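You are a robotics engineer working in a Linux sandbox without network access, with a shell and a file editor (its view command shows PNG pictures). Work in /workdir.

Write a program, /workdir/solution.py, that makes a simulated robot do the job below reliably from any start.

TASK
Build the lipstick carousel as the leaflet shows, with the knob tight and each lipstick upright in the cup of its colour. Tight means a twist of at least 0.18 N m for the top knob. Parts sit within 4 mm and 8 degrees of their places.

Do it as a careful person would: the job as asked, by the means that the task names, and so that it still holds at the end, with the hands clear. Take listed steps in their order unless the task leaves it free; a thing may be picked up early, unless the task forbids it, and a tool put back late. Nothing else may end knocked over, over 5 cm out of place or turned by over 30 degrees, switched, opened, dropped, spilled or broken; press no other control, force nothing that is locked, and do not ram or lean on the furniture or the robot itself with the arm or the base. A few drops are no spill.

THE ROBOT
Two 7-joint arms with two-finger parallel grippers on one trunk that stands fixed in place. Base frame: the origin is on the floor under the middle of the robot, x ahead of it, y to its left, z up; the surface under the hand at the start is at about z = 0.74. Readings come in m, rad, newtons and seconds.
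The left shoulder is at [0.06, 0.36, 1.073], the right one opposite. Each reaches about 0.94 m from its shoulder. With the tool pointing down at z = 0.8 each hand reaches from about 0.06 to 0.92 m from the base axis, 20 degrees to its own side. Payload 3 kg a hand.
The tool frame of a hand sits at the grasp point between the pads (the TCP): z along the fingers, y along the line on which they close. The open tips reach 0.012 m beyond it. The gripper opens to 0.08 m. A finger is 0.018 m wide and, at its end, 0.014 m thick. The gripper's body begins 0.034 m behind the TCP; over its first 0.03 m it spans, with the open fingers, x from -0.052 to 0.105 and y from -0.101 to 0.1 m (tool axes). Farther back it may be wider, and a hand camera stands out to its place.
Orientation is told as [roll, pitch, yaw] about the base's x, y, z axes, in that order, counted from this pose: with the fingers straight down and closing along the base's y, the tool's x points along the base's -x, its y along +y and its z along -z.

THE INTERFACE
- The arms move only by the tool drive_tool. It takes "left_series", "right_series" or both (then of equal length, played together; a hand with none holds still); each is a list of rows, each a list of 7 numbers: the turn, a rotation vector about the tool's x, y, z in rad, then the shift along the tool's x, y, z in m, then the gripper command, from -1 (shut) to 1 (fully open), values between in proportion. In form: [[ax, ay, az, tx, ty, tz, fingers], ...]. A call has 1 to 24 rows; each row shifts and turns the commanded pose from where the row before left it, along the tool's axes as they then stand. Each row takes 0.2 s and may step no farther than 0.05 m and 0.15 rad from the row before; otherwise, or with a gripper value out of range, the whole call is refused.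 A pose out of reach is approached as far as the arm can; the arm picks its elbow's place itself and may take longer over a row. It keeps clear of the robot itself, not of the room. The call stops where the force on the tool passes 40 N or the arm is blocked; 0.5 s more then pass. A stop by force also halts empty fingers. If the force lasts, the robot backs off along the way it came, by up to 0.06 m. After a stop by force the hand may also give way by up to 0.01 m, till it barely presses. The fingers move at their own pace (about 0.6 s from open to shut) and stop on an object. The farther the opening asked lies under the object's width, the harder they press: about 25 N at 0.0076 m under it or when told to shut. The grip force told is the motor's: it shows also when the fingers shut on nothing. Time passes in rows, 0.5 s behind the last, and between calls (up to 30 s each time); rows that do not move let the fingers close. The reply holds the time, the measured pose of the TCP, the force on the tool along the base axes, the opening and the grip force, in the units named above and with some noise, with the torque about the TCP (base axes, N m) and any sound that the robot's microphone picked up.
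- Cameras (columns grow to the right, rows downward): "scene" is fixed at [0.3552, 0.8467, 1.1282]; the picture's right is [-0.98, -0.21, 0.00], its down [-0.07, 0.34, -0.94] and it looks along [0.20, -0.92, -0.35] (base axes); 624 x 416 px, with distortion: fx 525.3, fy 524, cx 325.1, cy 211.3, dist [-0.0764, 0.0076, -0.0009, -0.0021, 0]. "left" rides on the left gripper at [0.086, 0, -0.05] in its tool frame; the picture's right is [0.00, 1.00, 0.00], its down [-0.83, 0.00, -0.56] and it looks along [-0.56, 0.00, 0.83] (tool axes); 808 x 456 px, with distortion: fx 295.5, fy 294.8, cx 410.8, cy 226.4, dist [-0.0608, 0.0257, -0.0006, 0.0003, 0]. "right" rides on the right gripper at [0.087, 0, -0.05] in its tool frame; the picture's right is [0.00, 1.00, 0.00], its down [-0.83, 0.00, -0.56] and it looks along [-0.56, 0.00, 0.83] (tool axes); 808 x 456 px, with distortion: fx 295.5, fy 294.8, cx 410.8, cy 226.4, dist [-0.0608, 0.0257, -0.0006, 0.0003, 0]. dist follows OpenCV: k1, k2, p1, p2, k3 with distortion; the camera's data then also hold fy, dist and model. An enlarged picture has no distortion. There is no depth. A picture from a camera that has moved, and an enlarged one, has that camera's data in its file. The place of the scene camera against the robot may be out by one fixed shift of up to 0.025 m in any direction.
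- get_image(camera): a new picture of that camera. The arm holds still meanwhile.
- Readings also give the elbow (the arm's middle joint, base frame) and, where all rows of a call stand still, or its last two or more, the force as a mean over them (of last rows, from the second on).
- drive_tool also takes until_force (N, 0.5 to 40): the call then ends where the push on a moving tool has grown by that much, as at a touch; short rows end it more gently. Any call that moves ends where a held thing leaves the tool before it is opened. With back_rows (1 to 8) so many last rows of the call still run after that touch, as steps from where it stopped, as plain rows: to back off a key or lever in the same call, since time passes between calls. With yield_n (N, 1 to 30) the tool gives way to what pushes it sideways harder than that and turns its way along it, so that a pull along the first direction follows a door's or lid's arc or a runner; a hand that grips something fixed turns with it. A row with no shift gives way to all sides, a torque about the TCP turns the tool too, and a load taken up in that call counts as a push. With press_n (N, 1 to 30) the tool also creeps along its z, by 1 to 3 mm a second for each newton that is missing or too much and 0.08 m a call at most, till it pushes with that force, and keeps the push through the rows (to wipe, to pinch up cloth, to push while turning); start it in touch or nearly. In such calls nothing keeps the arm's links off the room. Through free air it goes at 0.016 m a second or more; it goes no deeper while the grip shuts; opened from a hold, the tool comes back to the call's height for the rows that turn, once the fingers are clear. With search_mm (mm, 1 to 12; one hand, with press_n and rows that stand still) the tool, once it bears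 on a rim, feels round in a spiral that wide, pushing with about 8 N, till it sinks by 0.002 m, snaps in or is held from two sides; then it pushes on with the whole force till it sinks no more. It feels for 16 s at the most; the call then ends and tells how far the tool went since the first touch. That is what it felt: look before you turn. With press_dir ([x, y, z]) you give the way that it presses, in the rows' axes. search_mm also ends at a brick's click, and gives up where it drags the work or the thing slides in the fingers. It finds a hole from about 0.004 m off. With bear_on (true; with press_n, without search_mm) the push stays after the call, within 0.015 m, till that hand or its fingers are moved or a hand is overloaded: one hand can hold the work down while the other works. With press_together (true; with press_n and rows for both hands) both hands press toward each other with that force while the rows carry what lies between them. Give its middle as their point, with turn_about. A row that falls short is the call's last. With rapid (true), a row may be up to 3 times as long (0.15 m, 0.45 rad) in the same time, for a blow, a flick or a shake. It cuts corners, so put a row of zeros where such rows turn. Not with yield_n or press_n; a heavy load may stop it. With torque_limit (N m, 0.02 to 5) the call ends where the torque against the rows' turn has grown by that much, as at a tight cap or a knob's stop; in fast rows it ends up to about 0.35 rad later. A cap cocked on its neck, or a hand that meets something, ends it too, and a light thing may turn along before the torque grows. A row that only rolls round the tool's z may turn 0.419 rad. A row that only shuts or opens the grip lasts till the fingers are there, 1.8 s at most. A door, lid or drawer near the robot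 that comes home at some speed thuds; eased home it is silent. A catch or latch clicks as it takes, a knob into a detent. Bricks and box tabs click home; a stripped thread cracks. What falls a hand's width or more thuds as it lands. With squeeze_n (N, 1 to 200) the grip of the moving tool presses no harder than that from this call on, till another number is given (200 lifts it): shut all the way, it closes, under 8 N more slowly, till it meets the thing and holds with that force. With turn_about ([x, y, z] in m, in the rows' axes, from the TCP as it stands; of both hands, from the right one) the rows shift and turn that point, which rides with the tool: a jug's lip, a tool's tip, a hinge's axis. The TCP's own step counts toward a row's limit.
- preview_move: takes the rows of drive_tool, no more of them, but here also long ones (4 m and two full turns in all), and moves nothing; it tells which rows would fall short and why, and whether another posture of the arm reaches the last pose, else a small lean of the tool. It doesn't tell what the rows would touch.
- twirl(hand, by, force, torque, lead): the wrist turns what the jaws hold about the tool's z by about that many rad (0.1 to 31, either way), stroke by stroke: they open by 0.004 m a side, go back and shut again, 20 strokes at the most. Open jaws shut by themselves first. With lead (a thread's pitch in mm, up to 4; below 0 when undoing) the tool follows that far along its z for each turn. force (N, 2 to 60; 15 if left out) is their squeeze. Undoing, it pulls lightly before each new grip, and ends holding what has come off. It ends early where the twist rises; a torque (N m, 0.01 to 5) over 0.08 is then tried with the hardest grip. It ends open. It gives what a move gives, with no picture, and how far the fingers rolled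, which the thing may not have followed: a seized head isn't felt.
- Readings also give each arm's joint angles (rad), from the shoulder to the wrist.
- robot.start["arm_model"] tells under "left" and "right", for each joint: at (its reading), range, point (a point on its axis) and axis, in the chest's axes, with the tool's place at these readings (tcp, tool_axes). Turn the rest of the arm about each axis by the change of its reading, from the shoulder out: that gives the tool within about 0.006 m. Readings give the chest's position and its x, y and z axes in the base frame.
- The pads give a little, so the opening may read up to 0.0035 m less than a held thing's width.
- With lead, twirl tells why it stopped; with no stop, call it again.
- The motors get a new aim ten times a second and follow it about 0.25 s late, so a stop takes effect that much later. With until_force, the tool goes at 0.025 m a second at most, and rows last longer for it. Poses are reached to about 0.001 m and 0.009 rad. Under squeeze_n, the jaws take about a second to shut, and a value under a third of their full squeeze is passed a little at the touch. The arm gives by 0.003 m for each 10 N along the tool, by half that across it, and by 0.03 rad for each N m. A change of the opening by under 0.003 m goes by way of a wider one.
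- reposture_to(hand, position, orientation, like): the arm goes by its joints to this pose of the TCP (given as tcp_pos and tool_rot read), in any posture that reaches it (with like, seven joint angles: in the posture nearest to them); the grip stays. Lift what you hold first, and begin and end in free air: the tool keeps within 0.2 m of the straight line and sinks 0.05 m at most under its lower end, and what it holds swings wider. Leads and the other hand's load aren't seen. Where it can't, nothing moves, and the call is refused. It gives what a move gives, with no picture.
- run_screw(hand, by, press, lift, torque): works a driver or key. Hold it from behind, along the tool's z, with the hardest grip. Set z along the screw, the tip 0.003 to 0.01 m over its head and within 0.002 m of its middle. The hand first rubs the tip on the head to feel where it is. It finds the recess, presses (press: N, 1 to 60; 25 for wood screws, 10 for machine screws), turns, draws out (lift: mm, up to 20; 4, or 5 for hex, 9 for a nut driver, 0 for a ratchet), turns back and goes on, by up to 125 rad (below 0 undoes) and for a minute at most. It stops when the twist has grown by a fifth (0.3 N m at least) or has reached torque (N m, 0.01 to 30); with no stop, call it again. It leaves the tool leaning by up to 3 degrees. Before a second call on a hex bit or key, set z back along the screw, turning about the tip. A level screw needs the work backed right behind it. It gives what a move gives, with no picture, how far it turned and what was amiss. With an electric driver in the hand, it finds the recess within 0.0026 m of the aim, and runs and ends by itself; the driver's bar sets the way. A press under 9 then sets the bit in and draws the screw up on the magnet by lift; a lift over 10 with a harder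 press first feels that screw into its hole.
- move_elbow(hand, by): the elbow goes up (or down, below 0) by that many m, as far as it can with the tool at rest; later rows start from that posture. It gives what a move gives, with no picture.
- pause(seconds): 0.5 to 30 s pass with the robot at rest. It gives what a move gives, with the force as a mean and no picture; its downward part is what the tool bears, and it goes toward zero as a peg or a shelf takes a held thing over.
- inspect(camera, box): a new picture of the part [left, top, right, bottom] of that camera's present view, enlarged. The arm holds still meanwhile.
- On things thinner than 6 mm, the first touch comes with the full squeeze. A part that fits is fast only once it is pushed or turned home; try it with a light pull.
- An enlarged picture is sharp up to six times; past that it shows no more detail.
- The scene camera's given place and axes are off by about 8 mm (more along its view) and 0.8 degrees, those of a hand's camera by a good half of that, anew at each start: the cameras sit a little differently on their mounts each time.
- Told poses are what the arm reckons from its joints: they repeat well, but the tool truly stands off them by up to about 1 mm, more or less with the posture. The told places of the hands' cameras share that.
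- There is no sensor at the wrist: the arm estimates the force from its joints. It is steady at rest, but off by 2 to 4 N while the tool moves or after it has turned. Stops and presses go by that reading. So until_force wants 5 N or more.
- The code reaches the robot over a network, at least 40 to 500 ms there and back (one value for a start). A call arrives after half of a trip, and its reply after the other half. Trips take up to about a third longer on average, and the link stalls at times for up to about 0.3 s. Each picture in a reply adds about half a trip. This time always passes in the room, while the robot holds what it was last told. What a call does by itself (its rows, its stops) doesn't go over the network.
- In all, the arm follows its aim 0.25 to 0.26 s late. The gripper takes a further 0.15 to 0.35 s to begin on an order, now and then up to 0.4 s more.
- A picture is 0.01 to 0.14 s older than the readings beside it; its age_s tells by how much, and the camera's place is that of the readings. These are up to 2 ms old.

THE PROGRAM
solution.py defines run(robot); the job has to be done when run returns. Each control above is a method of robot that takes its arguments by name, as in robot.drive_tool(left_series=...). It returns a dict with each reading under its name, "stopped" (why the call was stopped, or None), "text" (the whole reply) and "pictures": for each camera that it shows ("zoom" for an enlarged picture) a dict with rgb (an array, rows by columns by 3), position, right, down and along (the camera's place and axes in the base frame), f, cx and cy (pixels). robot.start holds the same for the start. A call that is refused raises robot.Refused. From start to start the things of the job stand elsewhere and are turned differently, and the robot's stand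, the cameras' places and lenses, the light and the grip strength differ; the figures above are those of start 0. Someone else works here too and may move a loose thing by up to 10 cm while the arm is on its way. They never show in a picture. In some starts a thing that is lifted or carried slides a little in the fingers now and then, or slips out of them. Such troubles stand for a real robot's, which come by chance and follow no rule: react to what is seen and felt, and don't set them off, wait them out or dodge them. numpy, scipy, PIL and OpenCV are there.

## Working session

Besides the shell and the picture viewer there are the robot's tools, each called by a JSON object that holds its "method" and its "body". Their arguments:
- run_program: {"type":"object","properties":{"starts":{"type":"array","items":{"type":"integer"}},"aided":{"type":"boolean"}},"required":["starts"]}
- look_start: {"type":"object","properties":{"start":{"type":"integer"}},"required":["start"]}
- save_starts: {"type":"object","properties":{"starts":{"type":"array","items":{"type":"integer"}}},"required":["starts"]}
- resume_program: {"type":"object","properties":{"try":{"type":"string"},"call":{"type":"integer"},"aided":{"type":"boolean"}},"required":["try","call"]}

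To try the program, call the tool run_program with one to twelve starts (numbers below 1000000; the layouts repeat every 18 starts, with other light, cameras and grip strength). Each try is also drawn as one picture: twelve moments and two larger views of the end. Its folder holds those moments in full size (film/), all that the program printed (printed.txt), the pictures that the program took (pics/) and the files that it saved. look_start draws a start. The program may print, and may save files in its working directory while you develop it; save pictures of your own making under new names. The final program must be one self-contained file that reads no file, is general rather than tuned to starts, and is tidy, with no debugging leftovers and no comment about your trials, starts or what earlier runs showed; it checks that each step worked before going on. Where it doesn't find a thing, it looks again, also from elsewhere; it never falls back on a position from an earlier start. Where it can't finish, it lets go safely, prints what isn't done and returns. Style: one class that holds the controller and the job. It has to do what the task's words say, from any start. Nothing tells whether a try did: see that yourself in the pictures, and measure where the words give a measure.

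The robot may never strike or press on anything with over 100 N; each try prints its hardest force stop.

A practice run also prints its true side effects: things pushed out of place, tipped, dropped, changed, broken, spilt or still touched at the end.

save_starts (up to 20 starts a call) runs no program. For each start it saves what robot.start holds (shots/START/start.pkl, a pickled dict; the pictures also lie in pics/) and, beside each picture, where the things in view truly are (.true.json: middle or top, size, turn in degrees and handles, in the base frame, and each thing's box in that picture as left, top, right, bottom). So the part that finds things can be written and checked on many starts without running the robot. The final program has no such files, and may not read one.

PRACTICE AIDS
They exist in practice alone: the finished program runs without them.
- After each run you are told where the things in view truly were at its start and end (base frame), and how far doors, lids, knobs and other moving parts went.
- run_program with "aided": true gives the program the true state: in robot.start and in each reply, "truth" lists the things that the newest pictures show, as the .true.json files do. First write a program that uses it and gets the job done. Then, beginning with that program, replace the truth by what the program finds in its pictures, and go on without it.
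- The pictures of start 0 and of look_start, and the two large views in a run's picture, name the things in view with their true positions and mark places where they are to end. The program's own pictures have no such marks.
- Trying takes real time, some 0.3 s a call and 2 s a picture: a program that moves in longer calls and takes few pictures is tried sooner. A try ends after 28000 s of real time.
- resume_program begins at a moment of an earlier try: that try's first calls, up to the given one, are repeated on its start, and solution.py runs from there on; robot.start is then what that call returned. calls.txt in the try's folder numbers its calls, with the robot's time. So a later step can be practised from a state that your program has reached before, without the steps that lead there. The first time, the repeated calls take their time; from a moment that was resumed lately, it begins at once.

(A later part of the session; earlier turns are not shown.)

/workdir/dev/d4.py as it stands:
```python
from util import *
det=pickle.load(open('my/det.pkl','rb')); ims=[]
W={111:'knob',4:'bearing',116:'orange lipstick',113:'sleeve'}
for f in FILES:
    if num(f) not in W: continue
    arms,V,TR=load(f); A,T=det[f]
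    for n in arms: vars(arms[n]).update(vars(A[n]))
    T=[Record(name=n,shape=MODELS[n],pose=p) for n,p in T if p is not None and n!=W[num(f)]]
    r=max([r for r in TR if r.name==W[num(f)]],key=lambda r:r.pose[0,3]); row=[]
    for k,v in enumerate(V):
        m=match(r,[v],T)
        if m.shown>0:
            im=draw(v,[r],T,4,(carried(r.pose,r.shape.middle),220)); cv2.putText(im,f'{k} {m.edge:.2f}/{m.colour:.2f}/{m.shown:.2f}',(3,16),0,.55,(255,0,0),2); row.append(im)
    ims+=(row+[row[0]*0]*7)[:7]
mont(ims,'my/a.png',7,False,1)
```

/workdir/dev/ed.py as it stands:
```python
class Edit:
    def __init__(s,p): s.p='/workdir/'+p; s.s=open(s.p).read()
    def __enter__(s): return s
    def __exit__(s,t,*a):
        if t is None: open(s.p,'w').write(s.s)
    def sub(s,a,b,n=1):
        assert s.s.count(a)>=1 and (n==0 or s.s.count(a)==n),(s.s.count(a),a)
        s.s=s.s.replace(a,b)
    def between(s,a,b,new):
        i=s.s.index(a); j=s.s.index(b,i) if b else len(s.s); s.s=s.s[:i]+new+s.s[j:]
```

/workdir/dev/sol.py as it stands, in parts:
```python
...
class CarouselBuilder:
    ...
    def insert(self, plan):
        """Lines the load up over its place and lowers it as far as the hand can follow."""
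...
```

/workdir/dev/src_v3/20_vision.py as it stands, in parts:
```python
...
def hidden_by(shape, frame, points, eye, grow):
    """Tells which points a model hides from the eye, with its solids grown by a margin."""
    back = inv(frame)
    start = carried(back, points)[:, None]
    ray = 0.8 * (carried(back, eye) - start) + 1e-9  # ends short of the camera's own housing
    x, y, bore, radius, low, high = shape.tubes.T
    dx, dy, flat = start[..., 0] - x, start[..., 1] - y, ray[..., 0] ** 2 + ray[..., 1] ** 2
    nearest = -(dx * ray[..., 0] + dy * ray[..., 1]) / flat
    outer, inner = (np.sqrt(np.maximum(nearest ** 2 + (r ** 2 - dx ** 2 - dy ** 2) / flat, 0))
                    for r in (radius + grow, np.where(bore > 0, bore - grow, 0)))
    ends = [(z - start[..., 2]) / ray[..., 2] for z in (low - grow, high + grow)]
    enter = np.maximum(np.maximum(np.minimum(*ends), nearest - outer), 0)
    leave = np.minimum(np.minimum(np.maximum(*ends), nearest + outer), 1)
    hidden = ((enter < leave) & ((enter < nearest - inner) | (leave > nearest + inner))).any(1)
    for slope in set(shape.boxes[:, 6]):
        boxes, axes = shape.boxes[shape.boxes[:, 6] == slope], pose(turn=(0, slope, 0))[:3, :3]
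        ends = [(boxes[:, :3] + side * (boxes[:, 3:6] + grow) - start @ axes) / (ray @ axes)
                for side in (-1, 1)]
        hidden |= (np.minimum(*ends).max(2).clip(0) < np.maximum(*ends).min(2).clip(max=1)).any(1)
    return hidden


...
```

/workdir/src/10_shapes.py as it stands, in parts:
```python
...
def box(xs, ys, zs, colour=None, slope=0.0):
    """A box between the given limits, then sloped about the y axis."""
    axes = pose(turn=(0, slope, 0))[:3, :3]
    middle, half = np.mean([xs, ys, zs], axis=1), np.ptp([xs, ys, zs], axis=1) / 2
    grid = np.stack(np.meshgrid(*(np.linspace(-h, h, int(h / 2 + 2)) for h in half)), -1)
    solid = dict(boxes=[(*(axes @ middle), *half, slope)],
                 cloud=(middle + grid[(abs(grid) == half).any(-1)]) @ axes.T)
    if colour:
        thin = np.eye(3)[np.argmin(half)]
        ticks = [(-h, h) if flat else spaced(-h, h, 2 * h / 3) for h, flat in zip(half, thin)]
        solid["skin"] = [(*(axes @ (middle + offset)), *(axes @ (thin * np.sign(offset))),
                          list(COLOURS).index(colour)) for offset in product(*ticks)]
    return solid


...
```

View /workdir/my/a.png

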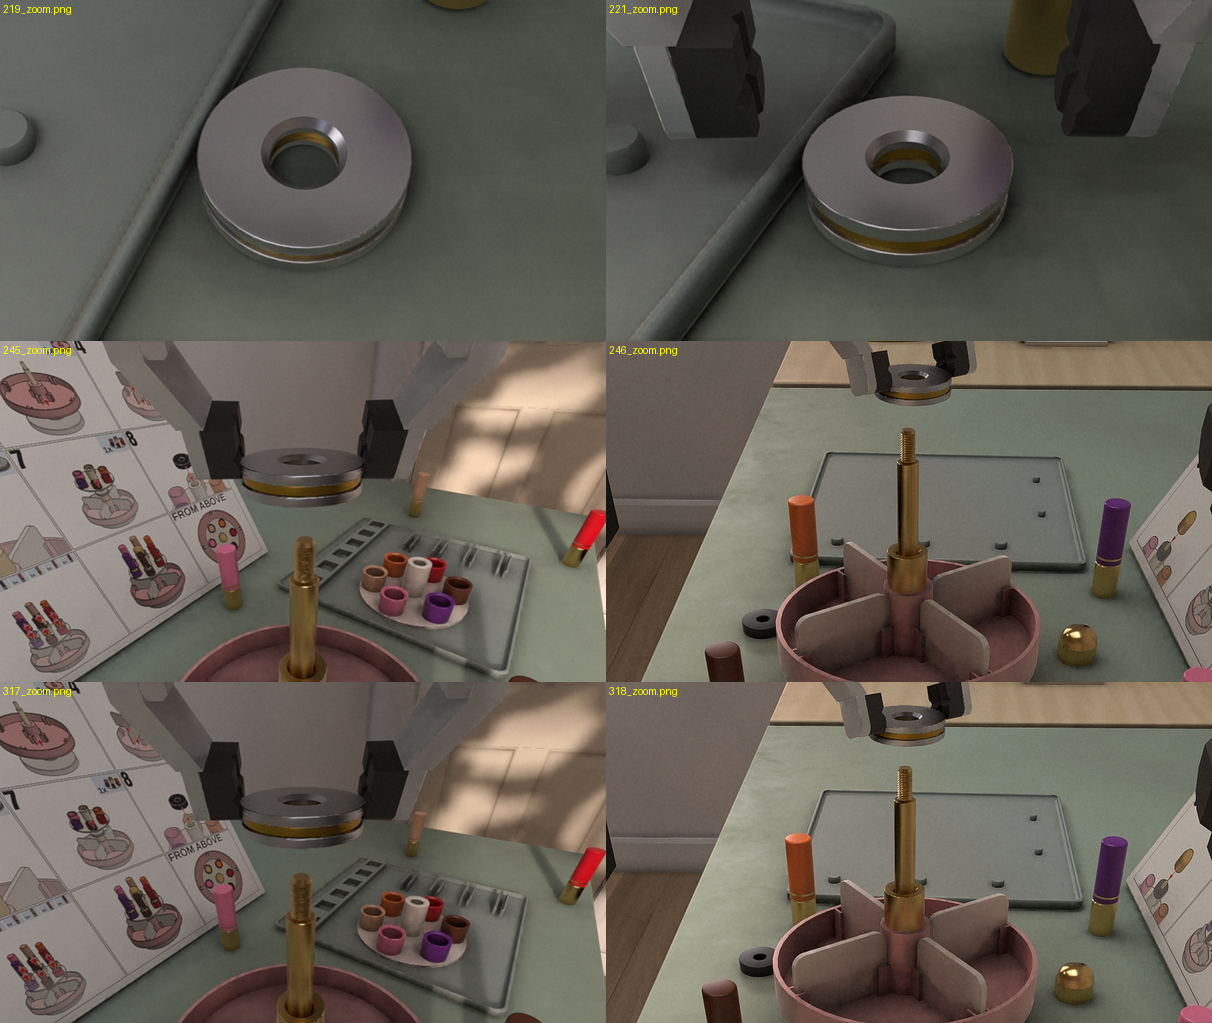

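```bash
cd /workdir/dev; sed -i "s/    r=max(\[r for r in TR if r.name==W\[num(f)\]\],/    r=max([r for r in TR if r.name==W[num(f)]] or [Record(name='knob',shape=MODELS['knob'],pose=pose((0.883,0.389,0.74)))],/" d4.py; python d4.py
```

```text
(no output)
```

View /workdir/my/a.png

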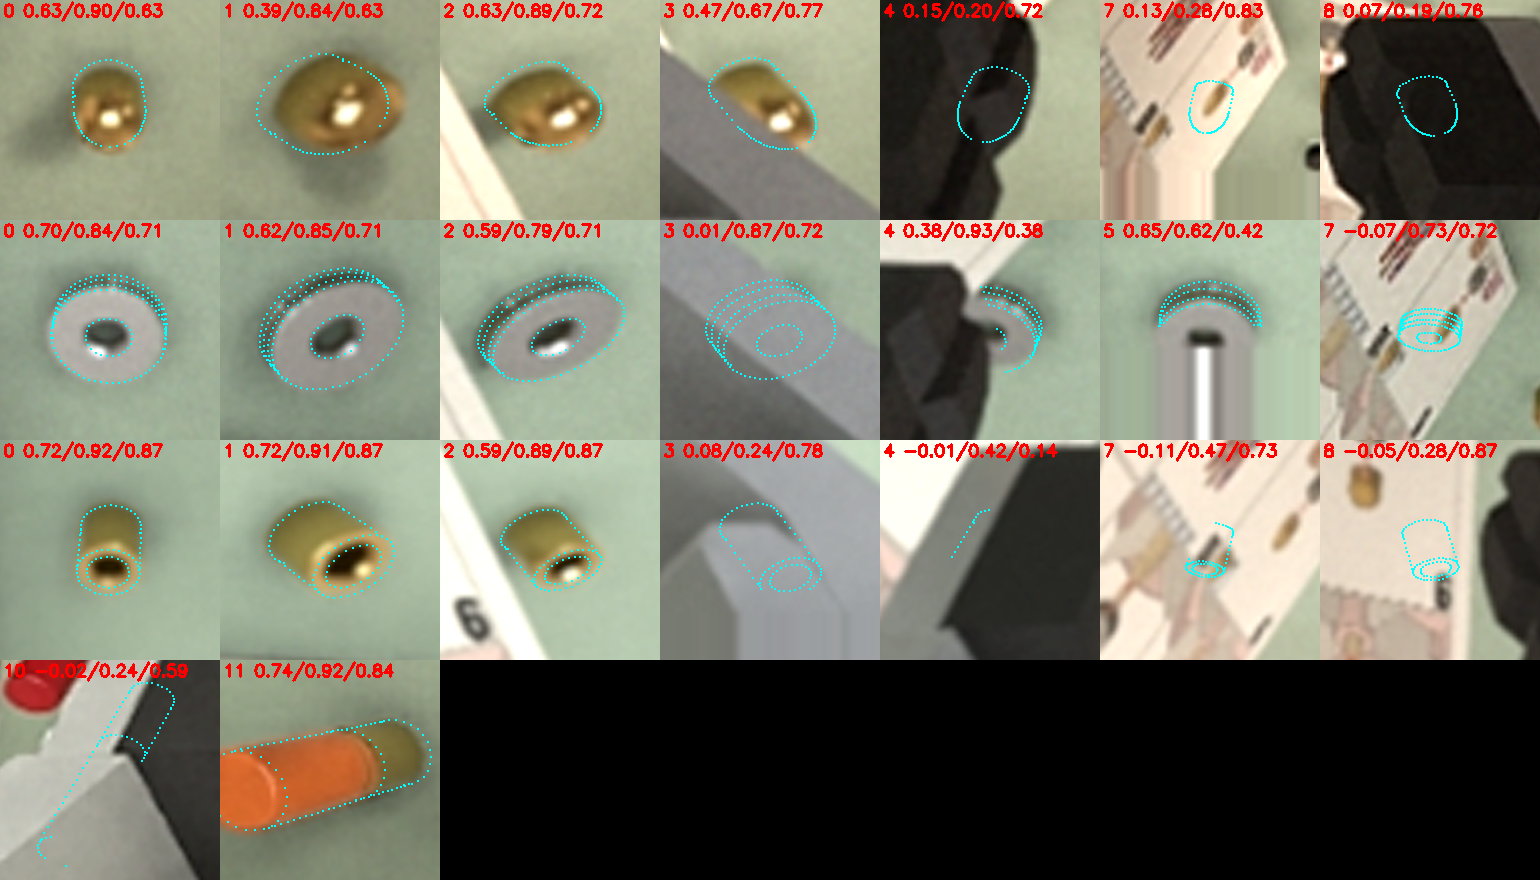

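```bash
cd /workdir && grep -n "0.8 \*\|axes @ middle" dev/src_v3/*.py dev/src_v2/*.py; cat > /tmp/e.py <<'EOF'
import sys; sys.path.insert(0,'/workdir/dev')
from ed import Edit
with Edit('src/10_shapes.py') as e:
    e.sub("boxes=[(*(axes @ middle), *half, slope)]","boxes=[(*middle, *half, slope)]")
with Edit('src/20_vision.py') as e:
    e.sub("ray = 0.8 * (carried","ray = 0.95 * (carried")
EOF
python /tmp/e.py; ./build.sh; cd dev; timeout 575 python d1.py
```

```text
dev/src_v3/10_shapes.py:61:    solid = dict(boxes=[(*(axes @ middle), *half, slope)],
dev/src_v3/20_vision.py:43:    ray = 0.8 * (carried(back, eye) - start) + 1e-9  # ends short of the camera's own housing
dev/src_v3/20_vision.py:70:            screens.append((other.shape, other.pose, 0.8 * MM))
dev/src_v2/10_shapes.py:61:    solid = dict(boxes=[(*(axes @ middle), *half, slope)],
dev/src_v2/20_vision.py:43:    ray = 0.8 * (carried(back, eye) - start) + 1e-9  # ends short of the camera's own housing
dev/src_v2/20_vision.py:70:            screens.append((other.shape, other.pose, 0.8 * MM))
109 (1) 49s lea 89/33 bas 77/12 bea 60/36 lar 59/9 div 58/45 sle 69/52 sma 68/13 was 69/26 kno 76/62 red 69/44 ora 69/54 bei 66/41 pin 63/33 pur 69/37 bro 69/45 
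108 (0) 49s lea 89/38 bas 79/16 bea 69/37 lar 63/9 div 44/39 sle 66/51 sma 71/15 was 71/27 kno 81/64 red 67/48 ora 74/56 bei 67/15 pin 75/38 pur 76/40 bro 67/50 
2 (2) 47s lea 87/30 bas 72/12 bea 66/25 lar 59/10 div 46/42 sle 62/44 sma 71/16 was 61/26 kno 68/56 red 64/46 ora 71/63 bei 65/49 pin 68/41 pur 71/35 bro 65/43 
111 (3) 48s lea 85/27 bas 76/10 bea 66/42 lar 61/8 div 52/37 sle 65/38 sma 69/13 was 63/27 kno 73/68 red 68/45 ora 70/54 bei 65/15 pin 70/32 pur 75/38 bro 69/45 
113 (5) 50s lea 93/35 bas 80/15 bea 66/40 lar 63/11 div 56/39 sle 71/39 sma 74/13 was 70/26 kno 67/66 red 75/46 ora 73/59 bei 72/50 pin 73/38 pur 74/40 bro 73/50 
4 (4) 50s lea 94/37 bas 74/12 bea 52/28 lar 61/9 div 61/41 sle 66/46 sma 72/17 was 61/24 kno 74/64 red 69/47 ora 69/60 bei 67/46 pin 70/39 pur 74/41 bro 75/46 
7 (7) 50s lea 85/35 bas 75/12 bea 47/30 lar 60/7 div 57/46 sle 60/42 sma 67/16 was 63/24 kno 72/53 red 59/43 ora 66/61 bei 55/25 pin 63/36 pur 70/38 bro 67/41 
114 (6) 51s lea 86/40 bas 73/10 bea 62/38 lar 63/12 div 40/42 sle 69/49 sma 67/15 was 71/26 kno 74/62 red 68/46 ora 74/55 bei 64/24 pin 69/34 pur 67/33 bro 69/46 
115 (7) 54s lea 91/37 bas 74/13 bea 63/31 lar 63/9 div 51/49 sle 60/45 sma 73/17 was 69/27 kno 73/56 red 69/48 ora 74/59 bei 69/24 pin 68/39 pur 74/38 bro 74/47 
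116 (8) 53s lea 87/37 bas 80/17 bea 64/44 lar 67/17 div 42/46 sle 71/48 sma 75/17 was 73/24 kno 77/68 red 72/48 ora 78/63 bei 68/49 pin 71/37 pur 75/40 bro 77/40 
118 (10) 45s lea 93/35 bas 78/14 bea 69/38 lar 68/10 div 61/43 sle 66/49 sma 76/18 was 71/28 kno 77/64 red 68/49 ora 75/58 bei 71/17 pin 72/37 pur 75/42 bro 64/48 
117 (9) 48s lea 89/33 bas 77/13 bea 54/36 lar 62/13 div 34/36 sle 72/37 sma 72/15 was 70/24 kno 69/66 red 70/48 ora 76/61 bei 73/17 pin 70/38 pur 73/38 bro 77/50 
119 (11) 45s lea 91/37 bas 75/14 bea 60/35 lar 63/12 div 56/41 sle 69/45 sma 73/14 was 71/27 kno 72/65 red 70/45 ora 76/58 bei 66/15 pin 70/41 pur 76/33 bro 73/45 
120 (12) 45s lea 90/39 bas 73/11 bea 55/43 lar 59/11 div 54/46 sle 61/46 sma 68/18 was 69/25 kno 73/60 red 68/40 ora 72/56 bei 69/14 pin 69/35 pur 66/33 bro 62/46 
121 (13) 46s lea 88/32 bas 79/15 bea 59/38 lar 64/10 div 41/36 sle 62/46 sma 68/13 was 63/29 kno 70/57 red 73/50 ora 74/58 bei 68/45 pin 68/38 pur 67/35 bro 71/46 
14 (14) 46s lea 84/34 bas 76/14 bea 50/32 lar 63/8 div 48/52 sle 68/39 sma 69/19 was 66/26 kno 61/65 red 70/43 ora 73/63 bei 65/14 pin 66/34 pur 67/36 bro 68/46 
1005 (15) 41s lea 91/28 bas 81/9 bea 69/36 lar 67/14 div 51/45 sle 72/52 sma 68/10 was 71/28 kno 68/63 red 74/47 ora 79/60 bei 75/10 pin 73/36 pur 75/39 bro 71/49 
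124 (16) 44s lea 91/37 bas 75/15 bea 66/31 lar 61/9 div 48/44 sle 58/48 sma 70/15 was 64/24 kno 75/49 red 74/45 ora 68/56 bei 67/18 pin 72/36 pur 72/35 bro 65/47 
125 (17) 43s lea 92/41 bas 79/16 bea 61/37 lar 64/10 div 57/41 sle 69/47 sma 75/15 was 67/27 kno 75/60 red 77/47 ora 73/61 bei 67/19 pin 70/37 pur 75/39 bro 74/48 
```

{"method": "run_program", "body": {"starts": [0,2,4,5,11,15,17,42,44,46,48], "aided": true}}

```text
start 0: the program did not end by itself; ended at 12504 s after 23600 calls; force stops 0; side effects: none; picture: runs/023_start0/film.png
truly, at the start (base frame, m): carousel base middle [0.641, -0.056, 0.822], turned -89.0 degrees; divider middle [0.543, -0.38, 0.766], turned -90.0 degrees; divider middle [0.581, -0.38, 0.766], turned -90.0 degrees; divider middle [0.619, -0.38, 0.766], turned -90.0 degrees; divider middle [0.657, -0.38, 0.766], turned -90.0 degrees; new red lipstick middle [0.689, -0.237, 0.781], turned 163.0 degrees; new orange lipstick middle [0.658, -0.484, 0.776], turned -57.0 degrees; new beige lipstick middle [0.725, -0.48, 0.776], turned 178.0 degrees; new pink lipstick middle [0.481, -0.275, 0.776], turned 79.0 degrees; new purple lipstick middle [0.754, -0.086, 0.776], turned -95.0 degrees; new brown lipstick middle [0.572, -0.469, 0.776], turned -8.0 degrees; thrust bearing middle [0.505, 0.031, 0.744], turned 25.0 degrees; large pink turntable middle [0.621, 0.268, 0.768], turned -92.0 degrees; spacer sleeve middle [0.614, 0.397, 0.751], turned 169.0 degrees; thrust bearing middle [0.483, -0.101, 0.744], turned -105.0 degrees; small cream turntable middle [0.583, -0.258, 0.766], turned -70.0 degrees
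truly, at the end (base frame, m): carousel base middle [0.641, -0.055, 0.822], turned -89.0 degrees; divider middle [0.603, -0.084, 0.791], turned -142.0 degrees; divider middle [0.613, -0.019, 0.791], turned 127.0 degrees; divider middle [0.67, -0.093, 0.791], turned -52.0 degrees; divider middle [0.679, -0.027, 0.791], turned -142.0 degrees; new red lipstick middle [0.689, -0.237, 0.781], turned 163.0 degrees; new orange lipstick middle [0.658, -0.484, 0.776], turned -57.0 degrees; new beige lipstick middle [0.725, -0.48, 0.776], turned 178.0 degrees; new pink lipstick middle [0.481, -0.275, 0.776], turned 79.0 degrees; new purple lipstick middle [0.754, -0.086, 0.776], turned -95.0 degrees; new brown lipstick middle [0.572, -0.469, 0.776], turned -8.0 degrees; large pink turntable middle [0.641, -0.056, 0.789], turned 128.0 degrees; spacer sleeve middle [0.614, 0.397, 0.751], turned 169.0 degrees; thrust bearing middle [0.483, -0.101, 0.744], turned -105.0 degrees; small cream turntable middle [0.583, -0.258, 0.766], turned -70.0 degrees; black collar middle [0.496, 0.396, 0.744], turned 9.0 degrees

start 2: the program ran to its end; ended at 254 s after 107 calls; force stops 0; side effects: none; picture: runs/023_start2/film.png
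truly, at the start (base frame, m): carousel base middle [0.468, 0.11, 0.822], turned 83.0 degrees; divider middle [0.393, -0.23, 0.766], turned -90.0 degrees; divider middle [0.431, -0.23, 0.766], turned -90.0 degrees; divider middle [0.469, -0.23, 0.766], turned -90.0 degrees; divider middle [0.507, -0.23, 0.766], turned -90.0 degrees; new red lipstick middle [0.32, -0.307, 0.776], turned 102.0 degrees; new orange lipstick middle [0.389, 0.24, 0.776], turned -22.0 degrees; new beige lipstick middle [0.542, -0.354, 0.776], turned -119.0 degrees; new pink lipstick middle [0.622, 0.012, 0.776], turned -98.0 degrees; new purple lipstick middle [0.617, 0.239, 0.776], turned 80.0 degrees; new brown lipstick middle [0.368, 0.035, 0.776], turned -108.0 degrees; thrust bearing middle [0.557, 0.254, 0.744], turned -99.0 degrees; large pink turntable middle [0.466, 0.428, 0.768], turned -92.0 degrees; spacer sleeve middle [0.327, 0.396, 0.751], turned -55.0 degrees; thrust bearing middle [0.364, 0.102, 0.744], turned 90.0 degrees; small cream turntable middle [0.468, -0.113, 0.766], turned -101.0 degrees
truly, at the end (base frame, m): carousel base middle [0.468, 0.11, 0.822], turned 83.0 degrees; divider middle [0.393, -0.23, 0.766], turned -90.0 degrees; divider middle [0.431, -0.23, 0.766], turned -90.0 degrees; divider middle [0.469, -0.23, 0.766], turned -90.0 degrees; divider middle [0.507, -0.23, 0.766], turned -90.0 degrees; new red lipstick middle [0.32, -0.307, 0.776], turned 102.0 degrees; new orange lipstick middle [0.389, 0.24, 0.776], turned -22.0 degrees; new beige lipstick middle [0.542, -0.354, 0.776], turned -119.0 degrees; new pink lipstick middle [0.622, 0.012, 0.776], turned -98.0 degrees; new purple lipstick middle [0.617, 0.239, 0.776], turned 80.0 degrees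; new brown lipstick middle [0.368, 0.035, 0.776], turned -108.0 degrees; thrust bearing middle [0.557, 0.254, 0.744], turned -99.0 degrees; large pink turntable middle [0.466, 0.428, 0.768], turned -92.0 degrees; spacer sleeve middle [0.327, 0.396, 0.751], turned -55.0 degrees; thrust bearing middle [0.364, 0.102, 0.744], turned 90.0 degrees; small cream turntable middle [0.468, -0.113, 0.766], turned -101.0 degrees
Setback: the bearing is not where it was
Setback: the bearing is not where it was
Setback: the bearing is not where it was
Setback: the bearing is not where it was
Not done: bearing, large turntable, divider, divider, divider, divider, sleeve, bearing, small turntable, washer, knob, red lipstick, orange lipstick, beige lipstick, pink lipstick, purple lipstick, brown lipstick, tightening the knob

start 4: the program ran to its end; ended at 4184 s after 31880 calls; force stops 0; side effects: none; picture: runs/023_start4/film.png
truly, at the start (base frame, m): carousel base middle [0.509, 0.062, 0.822], turned -98.0 degrees; divider middle [0.493, -0.28, 0.766], turned -90.0 degrees; divider middle [0.531, -0.28, 0.766], turned -90.0 degrees; divider middle [0.569, -0.28, 0.766], turned -90.0 degrees; divider middle [0.607, -0.28, 0.766], turned -90.0 degrees; new red lipstick middle [0.44, -0.396, 0.776], turned 156.0 degrees; new orange lipstick middle [0.683, 0.198, 0.776], turned -87.0 degrees; new beige lipstick middle [0.838, -0.342, 0.776], turned -39.0 degrees; new pink lipstick middle [0.82, -0.191, 0.776], turned 119.0 degrees; new purple lipstick middle [0.647, 0.134, 0.776], turned 99.0 degrees; new brown lipstick middle [0.599, -0.04, 0.776], turned 63.0 degrees; thrust bearing middle [0.831, 0.332, 0.744], turned -43.0 degrees; large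 pink turntable middle [0.581, 0.353, 0.768], turned 17.0 degrees; spacer sleeve middle [0.436, 0.294, 0.751], turned -173.0 degrees; thrust bearing middle [0.702, 0.131, 0.744], turned -10.0 degrees; small cream turntable middle [0.567, -0.166, 0.766], turned -95.0 degrees
truly, at the end (base frame, m): carousel base middle [0.51, 0.062, 0.822], turned -97.0 degrees; divider middle [0.548, 0.087, 0.791], turned 33.0 degrees; divider middle [0.47, 0.037, 0.791], turned -147.0 degrees; divider middle [0.535, 0.022, 0.791], turned -57.0 degrees; divider middle [0.485, 0.101, 0.791], turned 123.0 degrees; new red lipstick middle [0.541, 0.033, 0.883], turned -128.0 degrees; new orange lipstick middle [0.551, 0.075, 0.883], turned -85.0 degrees; new beige lipstick middle [0.519, 0.104, 0.883], turned 17.0 degrees; new pink lipstick middle [0.479, 0.091, 0.883], turned 69.0 degrees; new purple lipstick middle [0.469, 0.049, 0.883], turned 70.0 degrees; new brown lipstick middle [0.5, 0.02, 0.883], turned 25.0 degrees; large pink turntable middle [0.51, 0.062, 0.789], turned -57.0 degrees; spacer sleeve middle [0.51, 0.063, 0.823], turned -82.0 degrees; small cream turntable middle [0.51, 0.062, 0.864], turned -43.0 degrees; black collar middle [0.51, 0.062, 0.891], turned 137.0 degrees; top knob middle [0.51, 0.062, 0.906], turned 166.0 degrees
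Setback: the sleeve is not where it was
The carousel is built; the knob took a twist of 0.36 N m.

start 5: the program ran to its end; ended at 1104 s after 1965 calls; force stops 0; side effects: none; picture: runs/023_start5/film.png
truly, at the start (base frame, m): carousel base middle [0.661, 0.034, 0.822], turned -86.0 degrees; divider middle [0.55, -0.267, 0.766], turned -101.0 degrees; divider middle [0.587, -0.275, 0.766], turned -101.0 degrees; divider middle [0.624, -0.282, 0.766], turned -101.0 degrees; divider middle [0.661, -0.289, 0.766], turned -101.0 degrees; new red lipstick middle [0.709, 0.165, 0.776], turned 37.0 degrees; new orange lipstick middle [0.485, -0.232, 0.776], turned -96.0 degrees; new beige lipstick middle [0.537, 0.015, 0.776], turned -171.0 degrees; new pink lipstick middle [0.575, -0.393, 0.776], turned -177.0 degrees; new purple lipstick middle [0.47, -0.162, 0.776], turned 48.0 degrees; new brown lipstick middle [0.479, -0.007, 0.776], turned 97.0 degrees; thrust bearing middle [0.505, 0.07, 0.744], turned 153.0 degrees; large pink turntable middle [0.606, 0.382, 0.768], turned -90.0 degrees; spacer sleeve middle [0.925, 0.333, 0.751], turned -156.0 degrees; thrust bearing middle [0.634, 0.177, 0.744], turned 5.0 degrees; small cream turntable middle [0.612, -0.155, 0.766], turned -81.0 degrees
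truly, at the end (base frame, m): carousel base middle [0.662, 0.034, 0.822], turned -86.0 degrees; divider middle [0.697, 0.065, 0.791], turned 42.0 degrees; divider middle [0.632, 0.068, 0.791], turned -48.0 degrees; divider middle [0.694, -0.001, 0.791], turned -47.0 degrees; divider middle [0.628, 0.003, 0.791], turned -138.0 degrees; new red lipstick middle [0.709, 0.165, 0.776], turned 37.0 degrees; new orange lipstick middle [0.485, -0.232, 0.776], turned -96.0 degrees; new beige lipstick middle [0.537, 0.015, 0.776], turned -171.0 degrees; new pink lipstick middle [0.575, -0.393, 0.776], turned -177.0 degrees; new purple lipstick middle [0.47, -0.162, 0.776], turned 48.0 degrees; new brown lipstick middle [0.479, -0.007, 0.776], turned 97.0 degrees; large pink turntable middle [0.662, 0.034, 0.789], turned 42.0 degrees; spacer sleeve middle [0.662, 0.034, 0.823], turned 115.0 degrees; small cream turntable middle [0.661, 0.034, 0.864], turned -45.0 degrees; black collar middle [0.53, 0.191, 0.744], turned -89.0 degrees; top knob middle [0.758, 0.213, 0.751], turned 147.0 degrees
Setback: the bearing is not where it was
Setback: the washer is not where it was
Setback: the washer is not where it was
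Setback: the washer is not where it was
Setback: the washer is not where it was
Not done: washer, knob, red lipstick, orange lipstick, beige lipstick, pink lipstick, purple lipstick, brown lipstick, tightening the knob

start 11: the program did not end by itself; ended at 7598 s after 28960 calls; force stops 0; side effects: none; picture: runs/023_start11/film.png
truly, at the start (base frame, m): carousel base middle [0.603, 0.084, 0.822], turned 80.0 degrees; divider middle [0.505, -0.275, 0.766], turned -89.0 degrees; divider middle [0.543, -0.274, 0.766], turned -89.0 degrees; divider middle [0.581, -0.273, 0.766], turned -89.0 degrees; divider middle [0.619, -0.273, 0.766], turned -89.0 degrees; new red lipstick middle [0.445, 0.024, 0.776], turned -114.0 degrees; new orange lipstick middle [0.485, 0.076, 0.776], turned -61.0 degrees; new beige lipstick middle [0.591, -0.363, 0.776], turned 82.0 degrees; new pink lipstick middle [0.543, -0.371, 0.776], turned -96.0 degrees; new purple lipstick middle [0.676, 0.197, 0.776], turned -80.0 degrees; new brown lipstick middle [0.698, -0.05, 0.776], turned 18.0 degrees; thrust bearing middle [0.758, 0.427, 0.744], turned 61.0 degrees; large pink turntable middle [0.502, 0.379, 0.768], turned -87.0 degrees; spacer sleeve middle [0.472, 0.147, 0.751], turned -95.0 degrees; thrust bearing middle [0.499, -0.032, 0.744], turned 36.0 degrees; small cream turntable middle [0.543, -0.152, 0.766], turned -69.0 degrees
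truly, at the end (base frame, m): carousel base middle [0.603, 0.084, 0.822], turned 80.0 degrees; divider middle [0.572, 0.119, 0.791], turned 131.0 degrees; divider middle [0.569, 0.053, 0.791], turned 41.0 degrees; divider middle [0.638, 0.114, 0.791], turned 41.0 degrees; divider middle [0.635, 0.049, 0.791], turned -48.0 degrees; new red lipstick middle [0.445, 0.024, 0.776], turned -114.0 degrees; new orange lipstick middle [0.485, 0.076, 0.776], turned -61.0 degrees; new beige lipstick middle [0.591, -0.363, 0.776], turned 82.0 degrees; new pink lipstick middle [0.543, -0.371, 0.776], turned -96.0 degrees; new purple lipstick middle [0.676, 0.197, 0.776], turned -80.0 degrees; new brown lipstick middle [0.698, -0.05, 0.776], turned 18.0 degrees; thrust bearing middle [0.603, 0.084, 0.762], turned -24.0 degrees; large pink turntable middle [0.603, 0.084, 0.789], turned -48.0 degrees; spacer sleeve middle [0.603, 0.084, 0.823], turned 9.0 degrees; small cream turntable middle [0.603, 0.084, 0.864], turned -45.0 degrees; black collar middle [0.544, 0.533, 0.744], turned 1.0 degrees

start 15: the program did not end by itself; ended at 10048 s after 28872 calls; force stops 0; side effects: none; picture: runs/023_start15/film.png
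truly, at the start (base frame, m): carousel base middle [0.292, -0.098, 0.822], turned -106.0 degrees; divider middle [0.343, -0.38, 0.766], turned -90.0 degrees; divider middle [0.381, -0.38, 0.766], turned -90.0 degrees; divider middle [0.419, -0.38, 0.766], turned -90.0 degrees; divider middle [0.457, -0.38, 0.766], turned -90.0 degrees; new red lipstick middle [0.288, -0.398, 0.776], turned 72.0 degrees; new orange lipstick middle [0.524, -0.113, 0.776], turned 162.0 degrees; new beige lipstick middle [0.481, -0.135, 0.776], turned 107.0 degrees; new pink lipstick middle [0.436, -0.16, 0.776], turned 110.0 degrees; new purple lipstick middle [0.622, -0.409, 0.776], turned 154.0 degrees; new brown lipstick middle [0.281, -0.49, 0.776], turned 88.0 degrees; thrust bearing middle [0.297, 0.086, 0.744], turned 67.0 degrees; large pink turntable middle [0.422, 0.302, 0.768], turned -87.0 degrees; spacer sleeve middle [0.671, 0.194, 0.751], turned 177.0 degrees; thrust bearing middle [0.531, 0.015, 0.744], turned 136.0 degrees; small cream turntable middle [0.378, -0.49, 0.761], turned 6.0 degrees
truly, at the end (base frame, m): carousel base middle [0.292, -0.098, 0.822], turned -106.0 degrees; divider middle [0.331, -0.069, 0.791], turned 37.0 degrees; divider middle [0.321, -0.136, 0.791], turned 126.0 degrees; divider middle [0.265, -0.059, 0.791], turned 126.0 degrees; divider middle [0.255, -0.125, 0.791], turned -144.0 degrees; new red lipstick middle [0.288, -0.398, 0.776], turned 72.0 degrees; new orange lipstick middle [0.524, -0.113, 0.776], turned 162.0 degrees; new beige lipstick middle [0.481, -0.135, 0.776], turned 107.0 degrees; new pink lipstick middle [0.436, -0.16, 0.776], turned 110.0 degrees; new purple lipstick middle [0.622, -0.409, 0.776], turned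 154.0 degrees; new brown lipstick middle [0.281, -0.49, 0.776], turned 88.0 degrees; thrust bearing middle [0.292, -0.098, 0.839], turned 106.0 degrees; large pink turntable middle [0.292, -0.098, 0.789], turned -144.0 degrees; spacer sleeve middle [0.292, -0.098, 0.823], turned 149.0 degrees; thrust bearing middle [0.292, -0.098, 0.762], turned 124.0 degrees; small cream turntable middle [0.292, -0.098, 0.864], turned 45.0 degrees

start 17: the program ran to its end; ended at 192 s after 125 calls; force stops 0; side effects: none; picture: runs/023_start17/film.png
truly, at the start (base frame, m): carousel base middle [0.664, 0.022, 0.822], turned 177.0 degrees; divider middle [0.489, -0.285, 0.766], turned -88.0 degrees; divider middle [0.527, -0.284, 0.766], turned -88.0 degrees; divider middle [0.565, -0.282, 0.766], turned -88.0 degrees; divider middle [0.603, -0.281, 0.766], turned -88.0 degrees; new red lipstick middle [0.56, 0.087, 0.776], turned -168.0 degrees; new orange lipstick middle [0.569, -0.426, 0.776], turned 144.0 degrees; new beige lipstick middle [0.754, -0.253, 0.776], turned -37.0 degrees; new pink lipstick middle [0.426, 0.062, 0.776], turned -16.0 degrees; new purple lipstick middle [0.541, 0.146, 0.776], turned -162.0 degrees; new brown lipstick middle [0.426, -0.195, 0.776], turned -17.0 degrees; thrust bearing middle [0.482, 0.071, 0.744], turned -32.0 degrees; large pink turntable middle [0.516, 0.425, 0.768], turned -89.0 degrees; spacer sleeve middle [0.501, 0.007, 0.751], turned 75.0 degrees; thrust bearing middle [0.698, 0.19, 0.744], turned -134.0 degrees; small cream turntable middle [0.582, -0.161, 0.766], turned -86.0 degrees
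truly, at the end (base frame, m): carousel base middle [0.664, 0.022, 0.822], turned 177.0 degrees; divider middle [0.489, -0.285, 0.766], turned -88.0 degrees; divider middle [0.527, -0.284, 0.766], turned -88.0 degrees; divider middle [0.565, -0.282, 0.766], turned -88.0 degrees; divider middle [0.603, -0.281, 0.766], turned -88.0 degrees; new red lipstick middle [0.56, 0.087, 0.776], turned -168.0 degrees; new orange lipstick middle [0.569, -0.426, 0.776], turned 144.0 degrees; new beige lipstick middle [0.754, -0.253, 0.776], turned -37.0 degrees; new pink lipstick middle [0.426, 0.062, 0.776], turned -16.0 degrees; new purple lipstick middle [0.541, 0.146, 0.776], turned -162.0 degrees; new brown lipstick middle [0.426, -0.195, 0.776], turned -17.0 degrees; thrust bearing middle [0.482, 0.071, 0.744], turned -32.0 degrees; large pink turntable middle [0.516, 0.425, 0.768], turned -89.0 degrees; spacer sleeve middle [0.501, 0.007, 0.751], turned 75.0 degrees; thrust bearing middle [0.698, 0.19, 0.744], turned -134.0 degrees; small cream turntable middle [0.582, -0.161, 0.766], turned -86.0 degrees
Setback: the bearing is not where it was
Setback: the bearing is not where it was
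Setback: the bearing is not where it was
Setback: the bearing is not where it was
Not done: bearing, large turntable, divider, divider, divider, divider, sleeve, bearing, small turntable, washer, knob, red lipstick, orange lipstick, beige lipstick, pink lipstick, purple lipstick, brown lipstick, tightening the knob

start 42: the program ran to its end; ended at 1816 s after 12838 calls; force stops 0; side effects: none; picture: runs/023_start42/film.png
truly, at the start (base frame, m): carousel base middle [0.602, -0.045, 0.822], turned -13.0 degrees; divider middle [0.435, -0.473, 0.766], turned -84.0 degrees; divider middle [0.473, -0.469, 0.766], turned -84.0 degrees; divider middle [0.511, -0.465, 0.766], turned -84.0 degrees; divider middle [0.548, -0.461, 0.766], turned -84.0 degrees; new red lipstick middle [0.557, -0.312, 0.781], turned 180.0 degrees; new orange lipstick middle [0.546, -0.192, 0.776], turned 78.0 degrees; new beige lipstick middle [0.728, -0.41, 0.776], turned 28.0 degrees; new pink lipstick middle [0.579, -0.15, 0.776], turned -140.0 degrees; new purple lipstick middle [0.75, -0.362, 0.776], turned 112.0 degrees; new brown lipstick middle [0.68, -0.184, 0.776], turned -43.0 degrees; thrust bearing middle [0.366, 0.118, 0.744], turned -36.0 degrees; large pink turntable middle [0.505, 0.23, 0.768], turned -90.0 degrees; spacer sleeve middle [0.39, 0.036, 0.751], turned 133.0 degrees; thrust bearing middle [0.45, -0.118, 0.744], turned -123.0 degrees; small cream turntable middle [0.462, -0.347, 0.766], turned -64.0 degrees
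truly, at the end (base frame, m): carousel base middle [0.602, -0.046, 0.822], turned -11.0 degrees; divider middle [0.631, -0.084, 0.791], turned 127.0 degrees; divider middle [0.565, -0.074, 0.791], turned -143.0 degrees; divider middle [0.575, -0.01, 0.791], turned 127.0 degrees; divider middle [0.639, -0.019, 0.791], turned 37.0 degrees; new red lipstick middle [0.634, -0.074, 0.883], turned -122.0 degrees; new orange lipstick middle [0.642, -0.032, 0.883], turned 63.0 degrees; new beige lipstick middle [0.61, -0.004, 0.883], turned 91.0 degrees; new pink lipstick middle [0.569, -0.018, 0.883], turned 164.0 degrees; new purple lipstick middle [0.561, -0.061, 0.883], turned -104.0 degrees; new brown lipstick middle [0.594, -0.089, 0.883], turned 26.0 degrees; thrust bearing middle [0.602, -0.046, 0.839], turned -88.0 degrees; large pink turntable middle [0.602, -0.047, 0.789], turned 127.0 degrees; spacer sleeve middle [0.602, -0.046, 0.823], turned 64.0 degrees; small cream turntable middle [0.602, -0.046, 0.864], turned -41.0 degrees; black collar middle [0.602, -0.047, 0.891], turned 143.0 degrees
Setback: the bearing is not where it was
The carousel is built; the knob took a twist of 0.33 N m.

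start 44: the program ran to its end; ended at 571 s after 365 calls; force stops 0; side effects: none; picture: runs/023_start44/film.png
truly, at the start (base frame, m): carousel base middle [0.586, -0.082, 0.822], turned 87.0 degrees; divider middle [0.443, -0.43, 0.766], turned -90.0 degrees; divider middle [0.481, -0.43, 0.766], turned -90.0 degrees; divider middle [0.519, -0.43, 0.766], turned -90.0 degrees; divider middle [0.557, -0.43, 0.766], turned -90.0 degrees; new red lipstick middle [0.386, -0.452, 0.776], turned -134.0 degrees; new orange lipstick middle [0.402, -0.541, 0.776], turned 155.0 degrees; new beige lipstick middle [0.673, -0.277, 0.776], turned 90.0 degrees; new pink lipstick middle [0.553, -0.512, 0.776], turned -147.0 degrees; new purple lipstick middle [0.362, -0.311, 0.776], turned 26.0 degrees; new brown lipstick middle [0.406, -0.124, 0.776], turned 154.0 degrees; thrust bearing middle [0.392, -0.068, 0.744], turned -114.0 degrees; large pink turntable middle [0.493, 0.281, 0.768], turned -98.0 degrees; spacer sleeve middle [0.482, -0.155, 0.751], turned -25.0 degrees; thrust bearing middle [0.758, 0.177, 0.744], turned 140.0 degrees; small cream turntable middle [0.483, -0.308, 0.766], turned -70.0 degrees
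truly, at the end (base frame, m): carousel base middle [0.586, -0.081, 0.822], turned 87.0 degrees; divider middle [0.586, -0.035, 0.791], turned -89.0 degrees; divider middle [0.587, -0.129, 0.791], turned 92.0 degrees; divider middle [0.633, -0.081, 0.791], turned 1.0 degrees; divider middle [0.539, -0.082, 0.791], turned 1.0 degrees; new red lipstick middle [0.386, -0.452, 0.776], turned -134.0 degrees; new orange lipstick middle [0.402, -0.541, 0.776], turned 155.0 degrees; new beige lipstick middle [0.673, -0.277, 0.776], turned 90.0 degrees; new pink lipstick middle [0.553, -0.512, 0.776], turned -147.0 degrees; new purple lipstick middle [0.362, -0.311, 0.776], turned 26.0 degrees; new brown lipstick middle [0.406, -0.124, 0.776], turned 154.0 degrees; thrust bearing middle [0.586, -0.081, 0.762], turned -121.0 degrees; large pink turntable middle [0.587, -0.082, 0.789], turned 91.0 degrees; spacer sleeve middle [0.482, -0.155, 0.751], turned -25.0 degrees; thrust bearing middle [0.758, 0.177, 0.744], turned 140.0 degrees; small cream turntable middle [0.483, -0.308, 0.766], turned -70.0 degrees
Setback: the sleeve is not where it was
Setback: the sleeve is not where it was
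Setback: the sleeve is not where it was
Setback: the sleeve is not where it was
Not done: sleeve, bearing, small turntable, washer, knob, red lipstick, orange lipstick, beige lipstick, pink lipstick, purple lipstick, brown lipstick, tightening the knob

start 46: the program did not end by itself; ended at 11271 s after 25895 calls; force stops 0; side effects: none; picture: runs/023_start46/film.png
truly, at the start (base frame, m): carousel base middle [0.648, -0.018, 0.822], turned 26.0 degrees; divider middle [0.493, -0.38, 0.766], turned -90.0 degrees; divider middle [0.531, -0.38, 0.766], turned -90.0 degrees; divider middle [0.569, -0.38, 0.766], turned -90.0 degrees; divider middle [0.607, -0.38, 0.766], turned -90.0 degrees; new red lipstick middle [0.646, -0.237, 0.781], turned -119.0 degrees; new orange lipstick middle [0.423, -0.272, 0.776], turned -122.0 degrees; new beige lipstick middle [0.531, -0.297, 0.781], turned -174.0 degrees; new pink lipstick middle [0.44, -0.388, 0.776], turned -104.0 degrees; new purple lipstick middle [0.625, -0.5, 0.776], turned -30.0 degrees; new brown lipstick middle [0.644, -0.327, 0.781], turned -93.0 degrees; thrust bearing middle [0.435, 0.176, 0.744], turned -165.0 degrees; large pink turntable middle [0.562, 0.274, 0.768], turned -91.0 degrees; spacer sleeve middle [0.617, 0.425, 0.751], turned -20.0 degrees; thrust bearing middle [0.468, 0.077, 0.744], turned -164.0 degrees; small cream turntable middle [0.464, -0.113, 0.761], turned 112.0 degrees
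truly, at the end (base frame, m): carousel base middle [0.65, 0.01, 0.822], turned 26.0 degrees; divider middle [0.656, 0.056, 0.791], turned 84.0 degrees; divider middle [0.527, -0.376, 0.766], turned -91.0 degrees; divider middle [0.645, -0.035, 0.791], turned -96.0 degrees; divider middle [0.601, -0.38, 0.766], turned -91.0 degrees; new red lipstick middle [0.643, -0.238, 0.781], turned -120.0 degrees; new orange lipstick middle [0.423, -0.272, 0.776], turned -122.0 degrees; new beige lipstick middle [0.528, -0.296, 0.781], turned -175.0 degrees; new pink lipstick middle [0.44, -0.388, 0.776], turned -104.0 degrees; new purple lipstick middle [0.625, -0.5, 0.776], turned -30.0 degrees; new brown lipstick middle [0.64, -0.327, 0.781], turned -93.0 degrees; large pink turntable middle [0.65, 0.011, 0.789], turned -6.0 degrees; spacer sleeve middle [0.65, 0.01, 0.823], turned -30.0 degrees; thrust bearing middle [0.65, 0.01, 0.839], turned -144.0 degrees; small cream turntable middle [0.65, 0.011, 0.864], turned 135.0 degrees; black collar middle [0.65, 0.011, 0.891], turned -138.0 degrees
Setback: the divider does not go into its place
Setback: the divider is not where it was
Setback: the divider does not go into its place

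start 48: the program did not end by itself; ended at 9877 s after 26647 calls; force stops 0; side effects: none; picture: runs/023_start48/film.png
truly, at the start (base frame, m): carousel base middle [0.577, 0.017, 0.822], turned -130.0 degrees; divider middle [0.493, -0.33, 0.766], turned -90.0 degrees; divider middle [0.531, -0.33, 0.766], turned -90.0 degrees; divider middle [0.569, -0.33, 0.766], turned -90.0 degrees; divider middle [0.607, -0.33, 0.766], turned -90.0 degrees; new red lipstick middle [0.638, -0.236, 0.781], turned -166.0 degrees; new orange lipstick middle [0.421, -0.201, 0.776], turned -48.0 degrees; new beige lipstick middle [0.48, -0.104, 0.776], turned 80.0 degrees; new pink lipstick middle [0.706, -0.062, 0.776], turned 39.0 degrees; new purple lipstick middle [0.445, 0.022, 0.776], turned -69.0 degrees; new brown lipstick middle [0.493, -0.412, 0.776], turned -28.0 degrees; thrust bearing middle [0.712, 0.084, 0.744], turned -119.0 degrees; large pink turntable middle [0.583, 0.335, 0.768], turned -90.0 degrees; spacer sleeve middle [0.603, 0.136, 0.751], turned -130.0 degrees; thrust bearing middle [0.425, 0.15, 0.744], turned -137.0 degrees; small cream turntable middle [0.533, -0.208, 0.766], turned -70.0 degrees
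truly, at the end (base frame, m): carousel base middle [0.577, 0.017, 0.822], turned -130.0 degrees; divider middle [0.543, -0.015, 0.791], turned 43.0 degrees; divider middle [0.613, 0.049, 0.791], turned 43.0 degrees; divider middle [0.611, -0.017, 0.791], turned -46.0 degrees; divider middle [0.546, 0.052, 0.791], turned 134.0 degrees; new red lipstick middle [0.638, -0.236, 0.781], turned -166.0 degrees; new orange lipstick middle [0.421, -0.201, 0.776], turned -48.0 degrees; new beige lipstick middle [0.48, -0.104, 0.776], turned 80.0 degrees; new pink lipstick middle [0.706, -0.062, 0.776], turned 39.0 degrees; new purple lipstick middle [0.445, 0.022, 0.776], turned -69.0 degrees; new brown lipstick middle [0.493, -0.412, 0.776], turned -28.0 degrees; large pink turntable middle [0.578, 0.018, 0.789], turned -47.0 degrees; spacer sleeve middle [0.577, 0.018, 0.823], turned -145.0 degrees; thrust bearing middle [0.577, 0.018, 0.762], turned -168.0 degrees; small cream turntable middle [0.578, 0.018, 0.864], turned -135.0 degrees; black collar middle [0.709, 0.241, 0.749], turned -159.0 degrees
```

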